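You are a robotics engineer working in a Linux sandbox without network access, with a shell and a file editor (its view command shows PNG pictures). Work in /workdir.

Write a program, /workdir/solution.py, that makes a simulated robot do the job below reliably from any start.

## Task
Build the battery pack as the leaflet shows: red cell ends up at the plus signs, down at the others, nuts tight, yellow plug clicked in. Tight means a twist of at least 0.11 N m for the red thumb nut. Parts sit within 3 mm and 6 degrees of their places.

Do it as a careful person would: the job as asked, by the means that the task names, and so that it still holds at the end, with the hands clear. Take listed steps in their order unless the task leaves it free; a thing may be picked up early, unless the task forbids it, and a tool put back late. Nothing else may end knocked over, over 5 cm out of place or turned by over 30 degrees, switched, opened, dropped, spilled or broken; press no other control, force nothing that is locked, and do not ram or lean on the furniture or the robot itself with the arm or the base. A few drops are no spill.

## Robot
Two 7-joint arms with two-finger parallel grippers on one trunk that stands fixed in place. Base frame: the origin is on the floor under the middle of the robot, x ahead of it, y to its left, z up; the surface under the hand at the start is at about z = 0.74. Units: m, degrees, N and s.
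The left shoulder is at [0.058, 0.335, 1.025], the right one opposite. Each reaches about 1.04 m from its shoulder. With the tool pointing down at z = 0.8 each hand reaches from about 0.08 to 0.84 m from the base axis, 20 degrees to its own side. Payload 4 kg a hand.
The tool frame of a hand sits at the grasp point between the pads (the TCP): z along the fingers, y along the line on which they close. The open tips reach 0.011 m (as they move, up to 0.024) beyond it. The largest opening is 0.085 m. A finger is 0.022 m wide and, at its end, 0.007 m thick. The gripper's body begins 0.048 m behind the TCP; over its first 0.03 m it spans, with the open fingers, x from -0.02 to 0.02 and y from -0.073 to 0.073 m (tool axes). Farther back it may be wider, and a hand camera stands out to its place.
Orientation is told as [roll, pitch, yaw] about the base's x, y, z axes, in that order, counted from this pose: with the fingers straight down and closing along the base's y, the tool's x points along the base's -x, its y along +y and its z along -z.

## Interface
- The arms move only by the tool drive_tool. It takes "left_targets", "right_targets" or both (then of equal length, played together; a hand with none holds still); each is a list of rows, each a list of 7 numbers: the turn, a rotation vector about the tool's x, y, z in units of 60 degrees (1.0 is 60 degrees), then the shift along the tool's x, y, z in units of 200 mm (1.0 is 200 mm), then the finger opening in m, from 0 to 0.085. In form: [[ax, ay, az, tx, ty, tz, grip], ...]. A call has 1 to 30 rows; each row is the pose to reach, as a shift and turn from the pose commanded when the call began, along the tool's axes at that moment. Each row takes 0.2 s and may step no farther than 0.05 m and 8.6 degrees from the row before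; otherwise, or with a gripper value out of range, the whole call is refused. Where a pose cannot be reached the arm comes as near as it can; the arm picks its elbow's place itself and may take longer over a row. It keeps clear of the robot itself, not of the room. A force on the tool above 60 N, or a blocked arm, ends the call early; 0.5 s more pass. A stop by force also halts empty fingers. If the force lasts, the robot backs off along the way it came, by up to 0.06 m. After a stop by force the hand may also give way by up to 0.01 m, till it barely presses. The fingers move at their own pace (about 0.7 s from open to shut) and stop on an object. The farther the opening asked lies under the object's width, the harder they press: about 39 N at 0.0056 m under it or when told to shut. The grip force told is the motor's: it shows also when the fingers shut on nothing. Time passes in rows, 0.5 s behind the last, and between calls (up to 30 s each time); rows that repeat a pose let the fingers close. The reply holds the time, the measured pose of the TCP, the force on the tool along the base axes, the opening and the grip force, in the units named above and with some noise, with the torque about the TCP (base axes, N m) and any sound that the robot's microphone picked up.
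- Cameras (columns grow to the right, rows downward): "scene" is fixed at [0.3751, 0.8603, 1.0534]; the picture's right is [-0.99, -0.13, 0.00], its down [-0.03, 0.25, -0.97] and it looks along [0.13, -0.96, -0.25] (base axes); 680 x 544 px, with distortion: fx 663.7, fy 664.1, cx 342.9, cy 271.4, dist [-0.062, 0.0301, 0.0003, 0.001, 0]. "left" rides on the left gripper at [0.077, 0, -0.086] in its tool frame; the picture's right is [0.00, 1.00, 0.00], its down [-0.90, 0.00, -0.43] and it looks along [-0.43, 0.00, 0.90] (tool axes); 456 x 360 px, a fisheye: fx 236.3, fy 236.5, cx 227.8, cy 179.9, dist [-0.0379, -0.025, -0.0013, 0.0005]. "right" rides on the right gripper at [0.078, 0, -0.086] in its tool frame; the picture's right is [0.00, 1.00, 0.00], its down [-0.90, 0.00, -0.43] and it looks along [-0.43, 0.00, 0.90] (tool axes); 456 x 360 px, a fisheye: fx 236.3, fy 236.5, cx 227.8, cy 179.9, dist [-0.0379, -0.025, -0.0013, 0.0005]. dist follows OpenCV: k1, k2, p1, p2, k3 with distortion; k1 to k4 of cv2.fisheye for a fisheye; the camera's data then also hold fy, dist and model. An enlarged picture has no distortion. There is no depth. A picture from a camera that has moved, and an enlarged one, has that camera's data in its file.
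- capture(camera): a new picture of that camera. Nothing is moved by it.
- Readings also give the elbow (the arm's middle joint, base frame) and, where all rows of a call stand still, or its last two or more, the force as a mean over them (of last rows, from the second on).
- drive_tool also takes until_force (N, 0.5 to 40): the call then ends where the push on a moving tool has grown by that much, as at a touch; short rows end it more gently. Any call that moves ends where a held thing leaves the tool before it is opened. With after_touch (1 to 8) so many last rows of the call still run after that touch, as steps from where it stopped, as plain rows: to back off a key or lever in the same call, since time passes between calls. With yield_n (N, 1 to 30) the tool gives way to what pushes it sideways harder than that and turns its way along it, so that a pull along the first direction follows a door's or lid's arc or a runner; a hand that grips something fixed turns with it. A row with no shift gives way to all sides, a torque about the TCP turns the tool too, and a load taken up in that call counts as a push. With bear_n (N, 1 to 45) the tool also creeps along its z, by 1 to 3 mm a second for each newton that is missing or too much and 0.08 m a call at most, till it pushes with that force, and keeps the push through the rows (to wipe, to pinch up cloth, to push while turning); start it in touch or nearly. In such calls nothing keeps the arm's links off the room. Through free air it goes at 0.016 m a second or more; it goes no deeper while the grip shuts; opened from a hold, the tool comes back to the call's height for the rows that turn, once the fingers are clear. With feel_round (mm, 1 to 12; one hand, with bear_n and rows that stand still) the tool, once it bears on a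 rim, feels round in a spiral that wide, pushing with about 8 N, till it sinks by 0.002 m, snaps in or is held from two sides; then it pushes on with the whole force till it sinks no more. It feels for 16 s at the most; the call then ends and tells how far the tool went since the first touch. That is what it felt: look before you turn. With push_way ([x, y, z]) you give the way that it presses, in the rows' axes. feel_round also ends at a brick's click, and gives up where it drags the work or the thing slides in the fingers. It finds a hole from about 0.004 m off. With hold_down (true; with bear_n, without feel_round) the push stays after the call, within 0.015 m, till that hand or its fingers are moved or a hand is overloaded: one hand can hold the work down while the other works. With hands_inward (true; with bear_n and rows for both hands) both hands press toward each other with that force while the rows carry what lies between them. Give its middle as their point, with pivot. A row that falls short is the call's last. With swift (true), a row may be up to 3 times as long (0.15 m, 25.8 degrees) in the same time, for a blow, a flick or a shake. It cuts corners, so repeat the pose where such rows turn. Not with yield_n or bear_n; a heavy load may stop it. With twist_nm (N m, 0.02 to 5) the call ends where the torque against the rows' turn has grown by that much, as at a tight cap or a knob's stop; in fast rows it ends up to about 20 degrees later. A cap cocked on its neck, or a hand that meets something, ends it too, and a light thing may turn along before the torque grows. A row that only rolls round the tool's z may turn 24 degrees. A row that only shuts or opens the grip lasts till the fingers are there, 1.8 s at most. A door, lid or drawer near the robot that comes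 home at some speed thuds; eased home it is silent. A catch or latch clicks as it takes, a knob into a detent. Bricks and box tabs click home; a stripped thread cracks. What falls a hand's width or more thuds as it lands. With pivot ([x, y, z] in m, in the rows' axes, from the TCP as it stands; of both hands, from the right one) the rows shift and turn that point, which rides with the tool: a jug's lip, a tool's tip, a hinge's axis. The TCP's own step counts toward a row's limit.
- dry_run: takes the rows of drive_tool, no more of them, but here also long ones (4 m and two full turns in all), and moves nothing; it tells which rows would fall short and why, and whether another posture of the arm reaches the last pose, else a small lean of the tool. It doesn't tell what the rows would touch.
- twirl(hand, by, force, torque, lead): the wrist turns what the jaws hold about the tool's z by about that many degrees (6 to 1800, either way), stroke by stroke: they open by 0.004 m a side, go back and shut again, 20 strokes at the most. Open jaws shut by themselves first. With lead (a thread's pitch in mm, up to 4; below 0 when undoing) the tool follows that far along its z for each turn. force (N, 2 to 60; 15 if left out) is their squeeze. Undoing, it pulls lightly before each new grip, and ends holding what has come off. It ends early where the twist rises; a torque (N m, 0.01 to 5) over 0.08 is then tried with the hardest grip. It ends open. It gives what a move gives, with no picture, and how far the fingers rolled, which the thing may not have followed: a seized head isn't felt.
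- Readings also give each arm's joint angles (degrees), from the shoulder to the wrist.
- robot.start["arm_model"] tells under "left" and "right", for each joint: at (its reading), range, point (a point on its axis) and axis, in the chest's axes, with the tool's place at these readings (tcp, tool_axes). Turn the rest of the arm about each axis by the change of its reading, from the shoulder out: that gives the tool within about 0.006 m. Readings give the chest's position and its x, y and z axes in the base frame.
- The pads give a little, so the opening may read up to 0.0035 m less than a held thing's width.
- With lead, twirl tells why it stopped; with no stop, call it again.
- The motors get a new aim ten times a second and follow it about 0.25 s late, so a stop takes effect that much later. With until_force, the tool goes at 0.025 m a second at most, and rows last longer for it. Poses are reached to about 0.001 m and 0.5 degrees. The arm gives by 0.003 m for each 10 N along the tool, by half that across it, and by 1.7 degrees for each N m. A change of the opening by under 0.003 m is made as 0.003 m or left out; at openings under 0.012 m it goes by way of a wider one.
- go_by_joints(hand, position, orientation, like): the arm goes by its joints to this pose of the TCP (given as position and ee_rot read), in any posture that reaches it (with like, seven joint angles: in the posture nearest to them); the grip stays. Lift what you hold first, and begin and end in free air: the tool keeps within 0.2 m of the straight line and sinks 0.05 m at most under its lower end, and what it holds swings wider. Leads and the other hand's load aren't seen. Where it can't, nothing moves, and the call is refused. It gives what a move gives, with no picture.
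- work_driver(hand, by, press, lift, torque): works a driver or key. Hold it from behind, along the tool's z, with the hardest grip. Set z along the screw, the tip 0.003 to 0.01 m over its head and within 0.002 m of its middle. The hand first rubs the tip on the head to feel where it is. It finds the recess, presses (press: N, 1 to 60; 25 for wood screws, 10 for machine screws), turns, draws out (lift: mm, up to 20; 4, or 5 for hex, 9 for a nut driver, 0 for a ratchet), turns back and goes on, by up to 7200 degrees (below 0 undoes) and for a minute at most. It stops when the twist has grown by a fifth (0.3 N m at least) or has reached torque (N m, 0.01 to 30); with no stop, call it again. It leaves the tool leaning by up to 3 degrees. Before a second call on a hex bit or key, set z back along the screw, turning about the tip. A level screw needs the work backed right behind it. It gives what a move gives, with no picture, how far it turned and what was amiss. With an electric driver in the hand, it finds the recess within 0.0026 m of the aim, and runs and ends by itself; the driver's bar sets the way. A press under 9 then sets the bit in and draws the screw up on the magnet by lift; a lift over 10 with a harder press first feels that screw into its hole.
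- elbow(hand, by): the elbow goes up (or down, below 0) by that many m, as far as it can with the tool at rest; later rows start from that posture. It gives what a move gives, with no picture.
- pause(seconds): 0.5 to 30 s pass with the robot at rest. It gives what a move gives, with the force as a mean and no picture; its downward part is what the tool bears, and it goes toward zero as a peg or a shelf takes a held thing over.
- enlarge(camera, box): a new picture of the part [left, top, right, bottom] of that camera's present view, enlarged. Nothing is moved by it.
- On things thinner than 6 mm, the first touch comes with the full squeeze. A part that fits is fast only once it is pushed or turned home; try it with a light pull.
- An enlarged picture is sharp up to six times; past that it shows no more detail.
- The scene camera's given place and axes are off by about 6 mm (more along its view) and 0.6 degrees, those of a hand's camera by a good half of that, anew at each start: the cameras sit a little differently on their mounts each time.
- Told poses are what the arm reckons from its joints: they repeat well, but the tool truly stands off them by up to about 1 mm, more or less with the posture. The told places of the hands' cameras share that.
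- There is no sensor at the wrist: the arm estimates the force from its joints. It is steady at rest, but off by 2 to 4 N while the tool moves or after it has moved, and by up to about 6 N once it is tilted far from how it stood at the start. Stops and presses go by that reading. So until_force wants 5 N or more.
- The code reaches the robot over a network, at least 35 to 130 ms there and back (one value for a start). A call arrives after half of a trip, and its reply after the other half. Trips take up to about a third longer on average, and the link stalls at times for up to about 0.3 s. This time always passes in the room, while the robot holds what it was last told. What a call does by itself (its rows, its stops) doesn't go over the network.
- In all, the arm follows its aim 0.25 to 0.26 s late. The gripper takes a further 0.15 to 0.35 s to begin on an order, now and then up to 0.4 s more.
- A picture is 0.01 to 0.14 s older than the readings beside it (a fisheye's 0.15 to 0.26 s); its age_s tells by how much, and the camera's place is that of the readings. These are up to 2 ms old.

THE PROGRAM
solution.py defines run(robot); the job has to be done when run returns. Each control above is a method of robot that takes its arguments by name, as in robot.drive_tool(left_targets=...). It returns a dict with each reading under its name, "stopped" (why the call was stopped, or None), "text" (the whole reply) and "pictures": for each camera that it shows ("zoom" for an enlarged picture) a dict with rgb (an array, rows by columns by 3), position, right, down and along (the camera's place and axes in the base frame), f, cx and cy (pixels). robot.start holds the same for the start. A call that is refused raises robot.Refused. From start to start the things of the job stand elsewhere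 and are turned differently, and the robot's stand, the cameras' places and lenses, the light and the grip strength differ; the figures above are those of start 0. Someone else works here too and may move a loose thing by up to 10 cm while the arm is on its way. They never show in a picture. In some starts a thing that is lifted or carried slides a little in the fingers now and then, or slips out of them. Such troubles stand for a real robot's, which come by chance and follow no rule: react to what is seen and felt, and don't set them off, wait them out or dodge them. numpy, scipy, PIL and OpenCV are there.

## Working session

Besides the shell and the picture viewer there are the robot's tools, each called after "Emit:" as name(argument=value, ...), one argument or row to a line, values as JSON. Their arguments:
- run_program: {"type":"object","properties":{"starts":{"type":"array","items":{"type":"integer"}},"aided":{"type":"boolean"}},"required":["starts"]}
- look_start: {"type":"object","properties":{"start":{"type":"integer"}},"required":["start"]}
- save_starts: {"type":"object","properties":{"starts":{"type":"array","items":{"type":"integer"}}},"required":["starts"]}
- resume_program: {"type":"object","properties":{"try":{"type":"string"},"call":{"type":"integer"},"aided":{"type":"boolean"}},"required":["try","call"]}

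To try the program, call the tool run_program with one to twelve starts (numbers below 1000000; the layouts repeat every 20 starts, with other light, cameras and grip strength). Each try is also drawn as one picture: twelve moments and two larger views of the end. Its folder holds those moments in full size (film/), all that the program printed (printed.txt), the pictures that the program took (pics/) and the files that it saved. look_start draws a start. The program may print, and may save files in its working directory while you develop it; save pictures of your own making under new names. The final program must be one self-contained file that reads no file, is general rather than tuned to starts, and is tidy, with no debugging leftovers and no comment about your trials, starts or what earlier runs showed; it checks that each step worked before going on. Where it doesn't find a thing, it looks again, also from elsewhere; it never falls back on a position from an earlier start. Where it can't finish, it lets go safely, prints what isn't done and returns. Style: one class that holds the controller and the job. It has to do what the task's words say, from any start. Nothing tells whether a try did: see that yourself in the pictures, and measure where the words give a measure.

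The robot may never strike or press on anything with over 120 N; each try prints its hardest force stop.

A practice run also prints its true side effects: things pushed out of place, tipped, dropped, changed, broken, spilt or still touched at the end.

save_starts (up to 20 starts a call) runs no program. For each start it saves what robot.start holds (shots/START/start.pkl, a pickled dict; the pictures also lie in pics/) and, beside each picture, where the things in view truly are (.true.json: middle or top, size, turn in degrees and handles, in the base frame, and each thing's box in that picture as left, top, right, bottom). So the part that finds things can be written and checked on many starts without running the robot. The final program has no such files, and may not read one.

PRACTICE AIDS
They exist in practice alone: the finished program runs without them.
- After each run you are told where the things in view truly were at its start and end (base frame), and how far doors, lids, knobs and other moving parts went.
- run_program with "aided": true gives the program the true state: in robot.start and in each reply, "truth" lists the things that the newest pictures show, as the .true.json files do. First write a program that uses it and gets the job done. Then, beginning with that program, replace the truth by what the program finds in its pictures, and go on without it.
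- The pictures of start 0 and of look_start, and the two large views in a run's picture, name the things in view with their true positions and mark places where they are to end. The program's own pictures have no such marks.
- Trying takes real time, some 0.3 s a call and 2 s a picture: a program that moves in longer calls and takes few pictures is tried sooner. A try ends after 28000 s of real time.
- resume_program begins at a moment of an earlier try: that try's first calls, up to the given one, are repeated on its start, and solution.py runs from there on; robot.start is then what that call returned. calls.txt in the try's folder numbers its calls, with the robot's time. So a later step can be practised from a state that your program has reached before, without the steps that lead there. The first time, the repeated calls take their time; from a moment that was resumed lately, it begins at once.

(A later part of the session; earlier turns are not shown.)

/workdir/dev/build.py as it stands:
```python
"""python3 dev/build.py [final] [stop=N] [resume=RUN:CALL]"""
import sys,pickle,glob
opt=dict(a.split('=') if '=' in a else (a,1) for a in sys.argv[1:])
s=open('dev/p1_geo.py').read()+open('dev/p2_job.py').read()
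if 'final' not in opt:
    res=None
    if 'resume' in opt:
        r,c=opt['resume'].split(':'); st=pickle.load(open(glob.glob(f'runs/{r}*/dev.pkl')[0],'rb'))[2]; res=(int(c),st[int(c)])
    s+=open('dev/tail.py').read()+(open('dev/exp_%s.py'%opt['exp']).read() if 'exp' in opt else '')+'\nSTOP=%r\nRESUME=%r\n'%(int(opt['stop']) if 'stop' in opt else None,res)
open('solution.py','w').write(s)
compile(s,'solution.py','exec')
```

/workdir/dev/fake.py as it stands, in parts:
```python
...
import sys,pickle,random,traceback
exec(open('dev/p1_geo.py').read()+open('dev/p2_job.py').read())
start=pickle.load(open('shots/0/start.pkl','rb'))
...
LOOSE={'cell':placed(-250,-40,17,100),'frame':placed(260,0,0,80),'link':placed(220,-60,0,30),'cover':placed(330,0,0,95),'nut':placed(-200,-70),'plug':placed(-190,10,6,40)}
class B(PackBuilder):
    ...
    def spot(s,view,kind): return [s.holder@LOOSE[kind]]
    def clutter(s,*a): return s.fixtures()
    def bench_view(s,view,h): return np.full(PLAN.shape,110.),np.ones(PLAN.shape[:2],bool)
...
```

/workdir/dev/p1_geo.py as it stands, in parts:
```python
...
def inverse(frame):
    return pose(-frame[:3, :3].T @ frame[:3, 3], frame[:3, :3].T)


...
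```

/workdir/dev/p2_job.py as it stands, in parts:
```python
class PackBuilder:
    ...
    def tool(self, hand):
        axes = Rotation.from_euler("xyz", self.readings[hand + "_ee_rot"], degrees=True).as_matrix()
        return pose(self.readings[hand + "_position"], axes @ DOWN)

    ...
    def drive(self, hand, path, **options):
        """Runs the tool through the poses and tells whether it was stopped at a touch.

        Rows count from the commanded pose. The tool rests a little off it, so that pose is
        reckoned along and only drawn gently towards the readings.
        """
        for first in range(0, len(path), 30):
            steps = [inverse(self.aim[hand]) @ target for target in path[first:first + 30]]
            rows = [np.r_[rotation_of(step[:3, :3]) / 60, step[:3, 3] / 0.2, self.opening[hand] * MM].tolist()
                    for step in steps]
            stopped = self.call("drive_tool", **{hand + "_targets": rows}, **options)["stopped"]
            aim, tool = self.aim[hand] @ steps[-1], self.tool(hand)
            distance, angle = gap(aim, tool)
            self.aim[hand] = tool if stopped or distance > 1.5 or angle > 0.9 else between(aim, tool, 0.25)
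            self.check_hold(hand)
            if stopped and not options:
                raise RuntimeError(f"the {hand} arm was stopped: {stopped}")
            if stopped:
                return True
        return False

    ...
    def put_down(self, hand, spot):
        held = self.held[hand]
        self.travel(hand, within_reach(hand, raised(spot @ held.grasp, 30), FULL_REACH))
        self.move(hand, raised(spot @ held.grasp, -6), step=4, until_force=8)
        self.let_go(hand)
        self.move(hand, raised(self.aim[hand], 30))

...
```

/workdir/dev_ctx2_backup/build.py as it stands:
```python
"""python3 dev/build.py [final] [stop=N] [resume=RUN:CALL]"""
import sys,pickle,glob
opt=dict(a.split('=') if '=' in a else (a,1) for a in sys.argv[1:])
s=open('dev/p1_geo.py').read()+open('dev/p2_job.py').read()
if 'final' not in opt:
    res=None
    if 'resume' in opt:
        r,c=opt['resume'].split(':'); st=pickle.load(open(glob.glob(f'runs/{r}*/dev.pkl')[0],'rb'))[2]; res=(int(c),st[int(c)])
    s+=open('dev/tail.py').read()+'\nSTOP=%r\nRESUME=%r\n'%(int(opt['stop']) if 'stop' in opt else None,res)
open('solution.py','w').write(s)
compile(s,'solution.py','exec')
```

```bash
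cd /workdir && python3 - <<'EOF'
s=open('dev/fake.py').read()
s=s.replace("    def clutter(s,*a)","    def put_down(s,hand,spot):\n        k=s.held[hand].kind; super().put_down(hand,spot)\n        if spot[2,2]>.9: LOOSE[k]=inverse(s.holder)@spot\n    def clutter(s,*a)")
open('dev/fake.py','w').write(s)
EOF
time python3 dev/fake.py 3 0 2>&1 | tail -30; time python3 dev/fake.py 10 0.08 2>&1 | sort | uniq -c | sort -rn | head -70
```

```text
The pack is built.
seed 0 calls 450 x 0.672
The pack is built.
seed 1 calls 430 x 0.544
The pack is built.
seed 2 calls 434 x 0.692
     18 Trouble: step.
      8 Trouble: the right hand doesn't see the offered cell.
      8 The pack is built.
      7 Trouble: the right hand missed the cell.
      7 Trouble: the left hand met something on its way to the cell.
      7 Trouble: the cell is no longer where it was.
      6 Trouble: the left hand missed the cell.
      6 Trouble: something is in the way of the nut.
      6 Trouble: no cell was found that can be picked up.
      6 REFUSED 31.23893598366106 9.298519903949831 ['recover', 'set_aside', 'free_spot', 'travel', 'drive', 'call', 'drive_tool']
      5 Trouble: the cell can't be made out in the left hand.
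      5 Trouble: something is in the way of the link.
      5 Trouble: something is in the way of the cell.
      5 REFUSED 31.23893598366106 9.298519903949831 ['install', 'line_up', 'locate', 'travel', 'drive', 'call', 'drive_tool']
      4 Trouble: the cell can't be made out in the right hand.
      4 Trouble: no plug was found that can be picked up.
      3 Trouble: the right hand missed the frame.
      3 Trouble: the right hand met something on its way to the frame.
      3 Trouble: the nut is no longer where it was.
      3 Trouble: the link is no longer where it was.
      3 Trouble: the link doesn't go into its seat.
      3 Trouble: the link can't be made out in the right hand.
      3 Trouble: the frame is no longer where it was.
      3 Trouble: the cell doesn't go into its seat.
      3 REFUSED 31.680877590447206 9.719038087184268 ['fetch_upright', 'fetch', 'search', 'travel', 'drive', 'call', 'drive_tool']
      2 Trouble: the right hand met something on its way to the offered cell.
      2 Trouble: the right hand met something on its way to the link.
      2 Trouble: the frame slipped out of the right hand.
      2 Trouble: the cover slipped out of the right hand.
      2 Trouble: the cover is no longer where it was.
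      2 Trouble: the cell slipped out of the left hand.
      2 Trouble: something is in the way of the cover.
      2 Trouble: no link was found that can be picked up.
      2 Trouble: no frame was found that can be picked up.
      1 seed 9 calls 653 x 0.603
      1 seed 8 calls 512 x 0.561
      1 seed 7 calls 163 x 0.578
      1 seed 6 calls 587 x 0.663
      1 seed 5 calls 548 x 0.632
      1 seed 4 calls 584 x 0.562
      1 seed 3 calls 588 x 0.563
      1 seed 2 calls 701 x 0.692
      1 seed 1 calls 580 x 0.544
      1 seed 0 calls 592 x 0.672
      1 Trouble: the right hand missed the plug.
      1 Trouble: the right hand met something on its way to the offered plug.
      1 Trouble: the right hand met something on its way to the cover.
      1 Trouble: the right hand doesn't see the offered plug.
      1 Trouble: the plug slipped out of the right hand.
      1 Trouble: the plug is no longer where it was.
      1 Trouble: the plug doesn't go into its seat.
      1 Trouble: the nut slipped out of the left hand.
      1 Trouble: the left hand met something on its way to the nut.
      1 Trouble: the holder couldn't be measured.
      1 Trouble: the frame can't be made out in the right hand.
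      1 Trouble: something is in the way of the frame.
      1 Trouble: no nut was found that can be picked up.
      1 Trouble: no cover was found that can be picked up.
      1 REFUSED 8.523294907047337 9.298519903949831 ['install', 'fetch', 'pick', 'move', 'drive', 'call', 'drive_tool']
      1 REFUSED 55.52882136658722 1.90833280887811e-14 ['fetch_upright', 'fetch', 'search', 'travel', 'drive', 'call', 'drive_tool']
      1 REFUSED 31.680877590447206 9.719038087184268 ['build', 'attempt', 'park', 'travel', 'drive', 'call', 'drive_tool']
      1 REFUSED 31.23893598366106 9.298519903949831 ['build', 'attempt', 'park', 'travel', 'drive', 'call', 'drive_tool']
      1 Not fitted: nut, nut, plug.
      1 Not fitted: cell, cell, cell, cell, frame, link, link, link, cover, nut, nut, plug.
real	0m9.898s
user	0m9.998s
sys	0m0.097s

real	0m43.356s
user	0m43.422s
sys	0m0.127s
```

```bash
cd /workdir && python3 - <<'EOF'
s=open('dev/p2_job.py').read()
old="""            steps = [inverse(self.aim[hand]) @ target for target in path[first:first + 30]]
"""
new="""            targets = path[first:first + 30]
            steps = [inverse(self.aim[hand]) @ target for target in targets]
"""
assert old in s; s=s.replace(old,new)
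old="aim, tool = self.aim[hand] @ steps[-1], self.tool(hand)"
assert old in s; s=s.replace(old,"aim, tool = targets[-1], self.tool(hand)")
open('dev/p2_job.py','w').write(s)
EOF
time python3 dev/fake.py 14 0.08 2>&1 | sort | uniq -c | sort -rn | grep -v "Trouble: the" | head -70
```

```text
     13 The pack is built.
      8 Trouble: something is in the way of the link.
      7 Trouble: no cell was found that can be picked up.
      6 Trouble: something is in the way of the nut.
      6 Trouble: something is in the way of the cell.
      5 Trouble: no plug was found that can be picked up.
      4 Trouble: no link was found that can be picked up.
      3 Trouble: no cover was found that can be picked up.
      2 Trouble: something is in the way of the frame.
      2 Trouble: something is in the way of the cover.
      2 Trouble: no nut was found that can be picked up.
      2 Trouble: no frame was found that can be picked up.
      1 seed 9 calls 653 x 0.603
      1 seed 8 calls 512 x 0.561
      1 seed 7 calls 545 x 0.578
      1 seed 6 calls 587 x 0.663
      1 seed 5 calls 548 x 0.632
      1 seed 4 calls 584 x 0.562
      1 seed 3 calls 685 x 0.563
      1 seed 2 calls 700 x 0.692
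      1 seed 13 calls 637 x 0.567
      1 seed 12 calls 549 x 0.605
      1 seed 11 calls 288 x 0.601
      1 seed 10 calls 628 x 0.623
      1 seed 1 calls 580 x 0.544
      1 seed 0 calls 592 x 0.672
      1 Trouble: something is in the way of the plug.
      1 Not fitted: cell, cell, frame, link, link, link, cover, nut, nut, plug.
real	0m59.603s
user	0m59.634s
sys	0m0.146s
```

```bash
cd /workdir && python3 dev/build.py
```

```text
(no output)
```

Emit:
run_program(
  starts=[109,112,106,101],
)

```text
start 109: the program ran to its end; ended at 1550 s after 615 calls; force stops 0; side effects: none; picture: runs/011_start109/film.png
truly, at the start (base frame, m): green cell middle [0.616, 0.32, 0.759], turned -94.0 degrees; green cell middle [0.614, 0.278, 0.759], turned -94.0 degrees; green cell middle [0.611, 0.236, 0.759], turned -94.0 degrees; green cell middle [0.608, 0.194, 0.759], turned -94.0 degrees; green cell middle [0.606, 0.152, 0.759], turned -94.0 degrees; green cell middle [0.603, 0.111, 0.759], turned -94.0 degrees; grey cell frame middle [0.529, -0.321, 0.747], turned -97.0 degrees; copper link middle [0.754, -0.235, 0.748], turned -133.0 degrees; copper link middle [0.548, -0.179, 0.748], turned 67.0 degrees; copper link middle [0.739, -0.325, 0.748], turned -139.0 degrees; blue pack cover middle [0.662, -0.302, 0.747], turned -102.0 degrees; red thumb nut middle [0.824, 0.341, 0.746], turned 122.0 degrees; red thumb nut middle [0.71, 0.244, 0.746], turned 119.0 degrees; yellow arming plug middle [0.803, 0.136, 0.746], turned -37.0 degrees; cell board middle [0.61, 0.215, 0.745], turned -94.0 degrees
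truly, at the end (base frame, m): green cell middle [0.706, -0.098, 0.771], turned -7.0 degrees; green cell middle [0.713, -0.046, 0.771], turned -5.0 degrees; green cell middle [0.719, 0.006, 0.771], turned -6.0 degrees; green cell middle [0.709, -0.072, 0.771], turned 175.0 degrees; green cell middle [0.716, -0.02, 0.771], turned 156.0 degrees; green cell middle [0.722, 0.032, 0.771], turned 173.0 degrees; grey cell frame middle [0.714, -0.033, 0.791], turned -97.0 degrees; blue pack cover middle [0.715, -0.033, 0.805], turned -97.0 degrees; red thumb nut middle [0.704, -0.125, 0.818], turned -99.0 degrees; red thumb nut middle [0.726, 0.058, 0.818], turned 168.0 degrees; yellow arming plug middle [0.701, -0.149, 0.77], turned -96.0 degrees; cell board middle [0.61, 0.215, 0.745], turned -94.0 degrees; folded yellow club t-shirt middle [0.658, 0.643, 0.771], turned -96.0 degrees; damper middle [0.48, -0.774, 0.8], turned -97.0 degrees; folded yellow club t-shirt middle [0.661, 0.647, 0.75], turned -98.0 degrees
Trouble: the cell slipped out of the left hand.
Trouble: the frame doesn't go into its seat.
Trouble: the frame doesn't go into its seat.
Trouble: the frame slipped out of the right hand.
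Trouble: the right hand missed the frame.
Trouble: the right hand missed the frame.
The pack is built.

start 112: the program ran to its end; ended at 1404 s after 553 calls; force stops 0; side effects: none; picture: runs/011_start112/film.png
truly, at the start (base frame, m): green cell middle [0.533, 0.295, 0.759], turned -85.0 degrees; green cell middle [0.536, 0.253, 0.759], turned -85.0 degrees; green cell middle [0.54, 0.212, 0.759], turned -85.0 degrees; green cell middle [0.544, 0.17, 0.759], turned -85.0 degrees; green cell middle [0.548, 0.128, 0.759], turned -85.0 degrees; green cell middle [0.552, 0.086, 0.759], turned -85.0 degrees; grey cell frame middle [0.597, -0.304, 0.747], turned 100.0 degrees; copper link middle [0.781, -0.265, 0.748], turned 142.0 degrees; copper link middle [0.746, 0.025, 0.748], turned 29.0 degrees; copper link middle [0.708, -0.326, 0.748], turned 73.0 degrees; blue pack cover middle [0.832, -0.456, 0.747], turned -159.0 degrees; red thumb nut middle [0.692, 0.259, 0.746], turned 65.0 degrees; red thumb nut middle [0.609, 0.262, 0.746], turned -63.0 degrees; yellow arming plug middle [0.74, 0.139, 0.746], turned 137.0 degrees; cell board middle [0.542, 0.191, 0.745], turned -85.0 degrees; plug rest middle [0.67, 0.177, 0.746], turned -85.0 degrees
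truly, at the end (base frame, m): green cell middle [0.682, -0.046, 0.771], turned 5.0 degrees; green cell middle [0.677, 0.006, 0.771], turned 5.0 degrees; green cell middle [0.684, -0.072, 0.771], turned -176.0 degrees; green cell middle [0.679, -0.02, 0.771], turned -175.0 degrees; green cell middle [0.674, 0.032, 0.771], turned -174.0 degrees; green cell middle [0.686, -0.098, 0.771], turned -169.0 degrees; grey cell frame middle [0.681, -0.033, 0.791], turned 95.0 degrees; blue pack cover middle [0.681, -0.033, 0.805], turned -85.0 degrees; red thumb nut middle [0.672, 0.059, 0.818], turned 94.0 degrees; red thumb nut middle [0.689, -0.125, 0.818], turned 16.0 degrees; yellow arming plug middle [0.691, -0.148, 0.77], turned -85.0 degrees; folded yellow club t-shirt middle [0.48, 0.616, 0.771], turned -83.0 degrees; folded yellow club t-shirt middle [0.483, 0.62, 0.75], turned -86.0 degrees; cell board middle [0.542, 0.191, 0.745], turned -85.0 degrees
Trouble: the cell slipped out of the right hand.
The pack is built.

start 106: the program ran to its end; ended at 1244 s after 498 calls; force stops 0; side effects: none; picture: runs/011_start106/film.png
truly, at the start (base frame, m): green cell middle [0.397, 0.406, 0.759], turned -74.0 degrees; green cell middle [0.408, 0.365, 0.759], turned -74.0 degrees; green cell middle [0.419, 0.325, 0.759], turned -74.0 degrees; green cell middle [0.431, 0.284, 0.759], turned -74.0 degrees; green cell middle [0.442, 0.244, 0.759], turned -74.0 degrees; green cell middle [0.453, 0.203, 0.759], turned -74.0 degrees; grey cell frame middle [0.502, -0.112, 0.747], turned 119.0 degrees; copper link middle [0.801, -0.196, 0.748], turned 37.0 degrees; copper link middle [0.674, -0.064, 0.748], turned -74.0 degrees; copper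 link middle [0.693, -0.263, 0.748], turned 100.0 degrees; blue pack cover middle [0.577, -0.322, 0.747], turned 114.0 degrees; red thumb nut middle [0.537, 0.501, 0.746], turned 23.0 degrees; red thumb nut middle [0.626, 0.268, 0.746], turned -8.0 degrees; yellow arming plug middle [0.624, 0.316, 0.746], turned -36.0 degrees; cell holder middle [0.584, 0.05, 0.784], turned -84.0 degrees; cell board middle [0.425, 0.305, 0.745], turned -74.0 degrees
truly, at the end (base frame, m): green cell middle [0.59, -0.003, 0.771], turned 6.0 degrees; green cell middle [0.585, 0.049, 0.771], turned 7.0 degrees; green cell middle [0.579, 0.101, 0.771], turned 6.0 degrees; green cell middle [0.588, 0.023, 0.771], turned -175.0 degrees; green cell middle [0.582, 0.075, 0.771], turned -174.0 degrees; green cell middle [0.576, 0.127, 0.771], turned -174.0 degrees; grey cell frame middle [0.583, 0.062, 0.791], turned 96.0 degrees; blue pack cover middle [0.583, 0.062, 0.805], turned -84.0 degrees; red thumb nut middle [0.593, -0.029, 0.818], turned 7.0 degrees; red thumb nut middle [0.573, 0.153, 0.818], turned -12.0 degrees; yellow arming plug middle [0.596, -0.053, 0.77], turned -83.0 degrees; cell board middle [0.425, 0.305, 0.745], turned -74.0 degrees; plug rest middle [0.569, 0.272, 0.746], turned -84.0 degrees; folded yellow club t-shirt middle [0.372, 0.708, 0.771], turned -82.0 degrees; damper middle [0.461, -0.719, 0.8], turned -84.0 degrees; folded yellow club t-shirt middle [0.374, 0.712, 0.75], turned -85.0 degrees
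Trouble: the frame doesn't go into its seat.
The pack is built.

start 101: the program ran to its end; ended at 1203 s after 493 calls; force stops 0; side effects: none; picture: runs/011_start101/film.png
truly, at the start (base frame, m): green cell middle [0.368, 0.306, 0.759], turned -100.0 degrees; green cell middle [0.36, 0.264, 0.759], turned -100.0 degrees; green cell middle [0.353, 0.223, 0.759], turned -100.0 degrees; green cell middle [0.346, 0.181, 0.759], turned -100.0 degrees; green cell middle [0.339, 0.14, 0.759], turned -100.0 degrees; green cell middle [0.331, 0.099, 0.759], turned -100.0 degrees; grey cell frame middle [0.312, -0.19, 0.747], turned -106.0 degrees; copper link middle [0.536, -0.166, 0.748], turned 136.0 degrees; copper link middle [0.579, -0.387, 0.748], turned -96.0 degrees; copper link middle [0.497, -0.413, 0.748], turned 79.0 degrees; blue pack cover middle [0.47, -0.273, 0.747], turned 166.0 degrees; red thumb nut middle [0.506, 0.365, 0.746], turned -36.0 degrees; red thumb nut middle [0.476, 0.285, 0.746], turned -147.0 degrees; yellow arming plug middle [0.463, 0.166, 0.746], turned -8.0 degrees; leaflet middle [0.694, -0.022, 0.873], turned -95.0 degrees; cell holder middle [0.47, -0.012, 0.784], turned -95.0 degrees
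truly, at the end (base frame, m): green cell middle [0.466, -0.064, 0.771], turned -5.0 degrees; green cell middle [0.47, -0.013, 0.771], turned -5.0 degrees; green cell middle [0.474, 0.039, 0.771], turned -5.0 degrees; green cell middle [0.468, -0.038, 0.771], turned 176.0 degrees; green cell middle [0.472, 0.013, 0.771], turned 174.0 degrees; green cell middle [0.476, 0.065, 0.771], turned 175.0 degrees; grey cell frame middle [0.471, 0.0, 0.791], turned -95.0 degrees; blue pack cover middle [0.471, 0.001, 0.805], turned -95.0 degrees; red thumb nut middle [0.463, -0.091, 0.818], turned -26.0 degrees; red thumb nut middle [0.479, 0.092, 0.818], turned -136.0 degrees; yellow arming plug middle [0.463, 0.166, 0.746], turned -8.0 degrees; folded yellow club t-shirt middle [0.385, 0.674, 0.771], turned -93.0 degrees; cell board middle [0.35, 0.202, 0.745], turned -100.0 degrees; folded yellow club t-shirt middle [0.389, 0.678, 0.75], turned -96.0 degrees; plug rest middle [0.497, 0.209, 0.746], turned -95.0 degrees; red coil spring middle [0.362, -0.744, 0.769], turned -95.0 degrees
Trouble: the left hand met something on its way to the plug.
Trouble: the left hand met something on its way to the plug.
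Trouble: the left hand met something on its way to the plug.
Trouble: the left hand met something on its way to the plug.
Trouble: the left hand met something on its way to the plug.
Trouble: the left hand met something on its way to the plug.
Not fitted: plug.
```

```bash
cd /workdir && ls runs/011_start109 && for s in 109 112 106 101; do echo == $s; grep -E "STEP|PRINT|short|seated|Error|heard" runs/011_start$s/log.txt | cut -c1-170 | grep -vE "seated True" | head -70; done
```

```text
calls.txt
dev.pkl
film
film.png
log.txt
pics
printed.txt
solution.py
== 109
=== STEP cell [-65.00 0.00 31.00 | 0.0 -90.0 0.0] after call 46 t 92 cpu 7
   short 1.92 snapped False
=== STEP cell [-13.00 0.00 31.00 | 0.0 -90.0 0.0] after call 85 t 172 cpu 9
PRINT Trouble: the cell slipped out of the left hand.
   short 1.80 snapped False
=== STEP cell [39.00 0.00 31.00 | 0.0 -90.0 0.0] after call 135 t 272 cpu 12
   short 1.38 snapped False
=== STEP cell [-39.00 0.00 31.80 | -127.3 -0.0 127.3] after call 173 t 349 cpu 13
   short 0.83 snapped False
=== STEP cell [13.00 0.00 31.80 | -127.3 -0.0 127.3] after call 211 t 422 cpu 15
   short 0.87 snapped False
=== STEP cell [65.00 0.00 31.80 | -127.3 -0.0 127.3] after call 247 t 495 cpu 16
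   short 0.33 snapped False
=== STEP frame [0.00 0.00 44.00 | 0.0 0.0 0.0] after call 283 t 565 cpu 17
   short 24.95 snapped False
PRINT Trouble: the frame doesn't go into its seat.
   short 26.21 snapped False
PRINT Trouble: the frame doesn't go into its seat.
346 t688 travel<line_up r 15 [710.7 -61.1 879.9] [-0.1, 7.8, -96.5] F [0.4, 0.2, 1.8] T [-0.14, -0.02, -0.14] o0.0 j4 35 j7 77 ['heard: thud', 'stopped in row 12 (right h
PRINT Trouble: the frame slipped out of the right hand.
   seated False
PRINT Trouble: the right hand missed the frame.
   seated False
PRINT Trouble: the right hand missed the frame.
   seated False
   seated False
   seated False
   short -0.31 snapped False
=== STEP link [-52.00 0.00 53.00 | 0.0 0.0 0.0] after call 405 t 791 cpu 44
   short -0.53 snapped False
=== STEP link [0.00 0.00 53.00 | 0.0 0.0 0.0] after call 428 t 835 cpu 45
   short 0.13 snapped False
=== STEP link [52.00 0.00 53.00 | 0.0 0.0 0.0] after call 451 t 873 cpu 47
   short -0.42 snapped False
=== STEP cover [0.00 0.00 58.00 | 0.0 0.0 0.0] after call 478 t 922 cpu 48
   short 0.35 snapped False
=== STEP nut [-92.00 0.00 72.00 | 0.0 0.0 0.0] after call 504 t 961 cpu 49
   short -1.83 snapped False
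=== STEP nut [92.00 0.00 72.00 | 0.0 0.0 0.0] after call 529 t 1184 cpu 51
   short -0.45 snapped False
=== STEP plug [116.00 0.00 22.00 | 0.0 -90.0 0.0] after call 576 t 1460 cpu 53
610 t1538 push_home r 15 [ 700.5 -155.1  794.5] [-0.4, -14.9, 84.1] F [-8.1, -2.6, 25.2] T [-0.29, 0.29, 0.03] o20.0 j4 60 j7 -79 ['heard: snap']
   short -0.49 snapped True
PRINT The pack is built.
== 112
=== STEP cell [-65.00 0.00 31.00 | 0.0 -90.0 0.0] after call 45 t 86 cpu 7
76 t151 travel<line_up r 18 [560.  -66.6 897.8] [0.2, 5.8, -84.8] F [3.2, 0.6, -0.6] T [-0.12, 0.62, 0.31] o0.0 j4 76 j7 68 ['heard: thud', 'stopped in row 8 (right hand)
PRINT Trouble: the cell slipped out of the right hand.
   seated False
   seated False
   seated False
   short 1.14 snapped False
=== STEP cell [-13.00 0.00 31.00 | 0.0 -90.0 0.0] after call 121 t 242 cpu 11
   short 0.47 snapped False
=== STEP cell [39.00 0.00 31.00 | 0.0 -90.0 0.0] after call 159 t 316 cpu 13
   short 0.59 snapped False
=== STEP cell [-39.00 0.00 31.80 | -127.3 -0.0 127.3] after call 197 t 391 cpu 14
   short 0.69 snapped False
=== STEP cell [13.00 0.00 31.80 | -127.3 -0.0 127.3] after call 233 t 459 cpu 15
   short 0.62 snapped False
=== STEP cell [65.00 0.00 31.80 | -127.3 -0.0 127.3] after call 270 t 528 cpu 16
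   short 0.00 snapped False
=== STEP frame [0.00 0.00 44.00 | 0.0 0.0 0.0] after call 308 t 601 cpu 17
   short -0.62 snapped False
=== STEP link [-52.00 0.00 53.00 | 0.0 0.0 0.0] after call 336 t 645 cpu 22
   short -0.40 snapped False
=== STEP link [0.00 0.00 53.00 | 0.0 0.0 0.0] after call 361 t 691 cpu 23
   short 1.28 snapped False
=== STEP link [52.00 0.00 53.00 | 0.0 0.0 0.0] after call 386 t 730 cpu 24
   short -0.74 snapped False
=== STEP cover [0.00 0.00 58.00 | 0.0 0.0 0.0] after call 411 t 777 cpu 25
   short -0.27 snapped False
=== STEP nut [-92.00 0.00 72.00 | 0.0 0.0 0.0] after call 440 t 826 cpu 27
   short -0.11 snapped False
=== STEP nut [92.00 0.00 72.00 | 0.0 0.0 0.0] after call 465 t 1048 cpu 28
   short -0.50 snapped False
   seated False
=== STEP plug [116.00 0.00 22.00 | 0.0 -90.0 0.0] after call 511 t 1312 cpu 31
548 t1392 push_home r 15 [ 691.5 -155.1  792.4] [-0.4, -14.7, 95.5] F [-7.5, -1.4, 34.7] T [-0.42, 0.7, 0.36] o19.9 j4 58 j7 -72 ['heard: snap']
   short -0.93 snapped True
PRINT The pack is built.
== 106
=== STEP cell [-65.00 0.00 31.00 | 0.0 -90.0 0.0] after call 45 t 78 cpu 6
   short 1.16 snapped False
=== STEP cell [-13.00 0.00 31.00 | 0.0 -90.0 0.0] after call 82 t 150 cpu 8
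   short 1.03 snapped False
=== STEP cell [39.00 0.00 31.00 | 0.0 -90.0 0.0] after call 119 t 222 cpu 10
   short 1.51 snapped False
=== STEP cell [-39.00 0.00 31.80 | -127.3 -0.0 127.3] after call 156 t 294 cpu 12
   short 0.84 snapped False
=== STEP cell [13.00 0.00 31.80 | -127.3 -0.0 127.3] after call 193 t 360 cpu 13
   short 0.93 snapped False
=== STEP cell [65.00 0.00 31.80 | -127.3 -0.0 127.3] after call 231 t 428 cpu 14
   short 1.06 snapped False
=== STEP frame [0.00 0.00 44.00 | 0.0 0.0 0.0] after call 268 t 495 cpu 15
   short 27.88 snapped False
PRINT Trouble: the frame doesn't go into its seat.
   short -0.18 snapped False
=== STEP link [-52.00 0.00 53.00 | 0.0 0.0 0.0] after call 309 t 560 cpu 20
   short 0.25 snapped False
=== STEP link [0.00 0.00 53.00 | 0.0 0.0 0.0] after call 332 t 594 cpu 21
   short 0.27 snapped False
=== STEP link [52.00 0.00 53.00 | 0.0 0.0 0.0] after call 355 t 635 cpu 21
   short 0.09 snapped False
=== STEP cover [0.00 0.00 58.00 | 0.0 0.0 0.0] after call 380 t 672 cpu 22
   short 0.42 snapped False
=== STEP nut [-92.00 0.00 72.00 | 0.0 0.0 0.0] after call 408 t 717 cpu 24
   short -1.08 snapped False
=== STEP nut [92.00 0.00 72.00 | 0.0 0.0 0.0] after call 434 t 951 cpu 25
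   short -0.36 snapped False
=== STEP plug [116.00 0.00 22.00 | 0.0 -90.0 0.0] after call 458 t 1166 cpu 26
494 t1234 push_home r 15 [596.7 -60.1 791.8] [0.1, -14.7, 96.5] F [-7.5, -1.7, 24.9] T [-0.08, -0.01, 0.03] o20.1 j4 78 j7 -60 ['heard: snap']
   short 0.13 snapped True
PRINT The pack is built.
== 101
=== STEP cell [-65.00 0.00 31.00 | 0.0 -90.0 0.0] after call 45 t 78 cpu 6
   short 0.79 snapped False
=== STEP cell [-13.00 0.00 31.00 | 0.0 -90.0 0.0] after call 82 t 151 cpu 9
   short 0.71 snapped False
=== STEP cell [39.00 0.00 31.00 | 0.0 -90.0 0.0] after call 119 t 224 cpu 10
   short 0.58 snapped False
=== STEP cell [-39.00 0.00 31.80 | -127.3 -0.0 127.3] after call 156 t 296 cpu 12
   short 0.38 snapped False
=== STEP cell [13.00 0.00 31.80 | -127.3 -0.0 127.3] after call 192 t 362 cpu 14
   short 0.24 snapped False
=== STEP cell [65.00 0.00 31.80 | -127.3 -0.0 127.3] after call 228 t 426 cpu 15
   short 0.29 snapped False
=== STEP frame [0.00 0.00 44.00 | 0.0 0.0 0.0] after call 265 t 492 cpu 17
   short -0.43 snapped False
=== STEP link [-52.00 0.00 53.00 | 0.0 0.0 0.0] after call 291 t 531 cpu 21
   short -0.23 snapped False
=== STEP link [0.00 0.00 53.00 | 0.0 0.0 0.0] after call 314 t 566 cpu 22
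   short -0.26 snapped False
=== STEP link [52.00 0.00 53.00 | 0.0 0.0 0.0] after call 337 t 602 cpu 23
   short -0.56 snapped False
=== STEP cover [0.00 0.00 58.00 | 0.0 0.0 0.0] after call 360 t 637 cpu 24
   short -0.34 snapped False
=== STEP nut [-92.00 0.00 72.00 | 0.0 0.0 0.0] after call 386 t 674 cpu 25
   short -1.34 snapped False
   seated False
=== STEP nut [92.00 0.00 72.00 | 0.0 0.0 0.0] after call 413 t 890 cpu 26
   short -1.23 snapped False
=== STEP plug [116.00 0.00 22.00 | 0.0 -90.0 0.0] after call 438 t 1093 cpu 27
PRINT Trouble: the left hand met something on its way to the plug.
PRINT Trouble: the left hand met something on its way to the plug.
PRINT Trouble: the left hand met something on its way to the plug.
PRINT Trouble: the left hand met something on its way to the plug.
PRINT Trouble: the left hand met something on its way to the plug.
PRINT Trouble: the left hand met something on its way to the plug.
PRINT Not fitted: plug.
```

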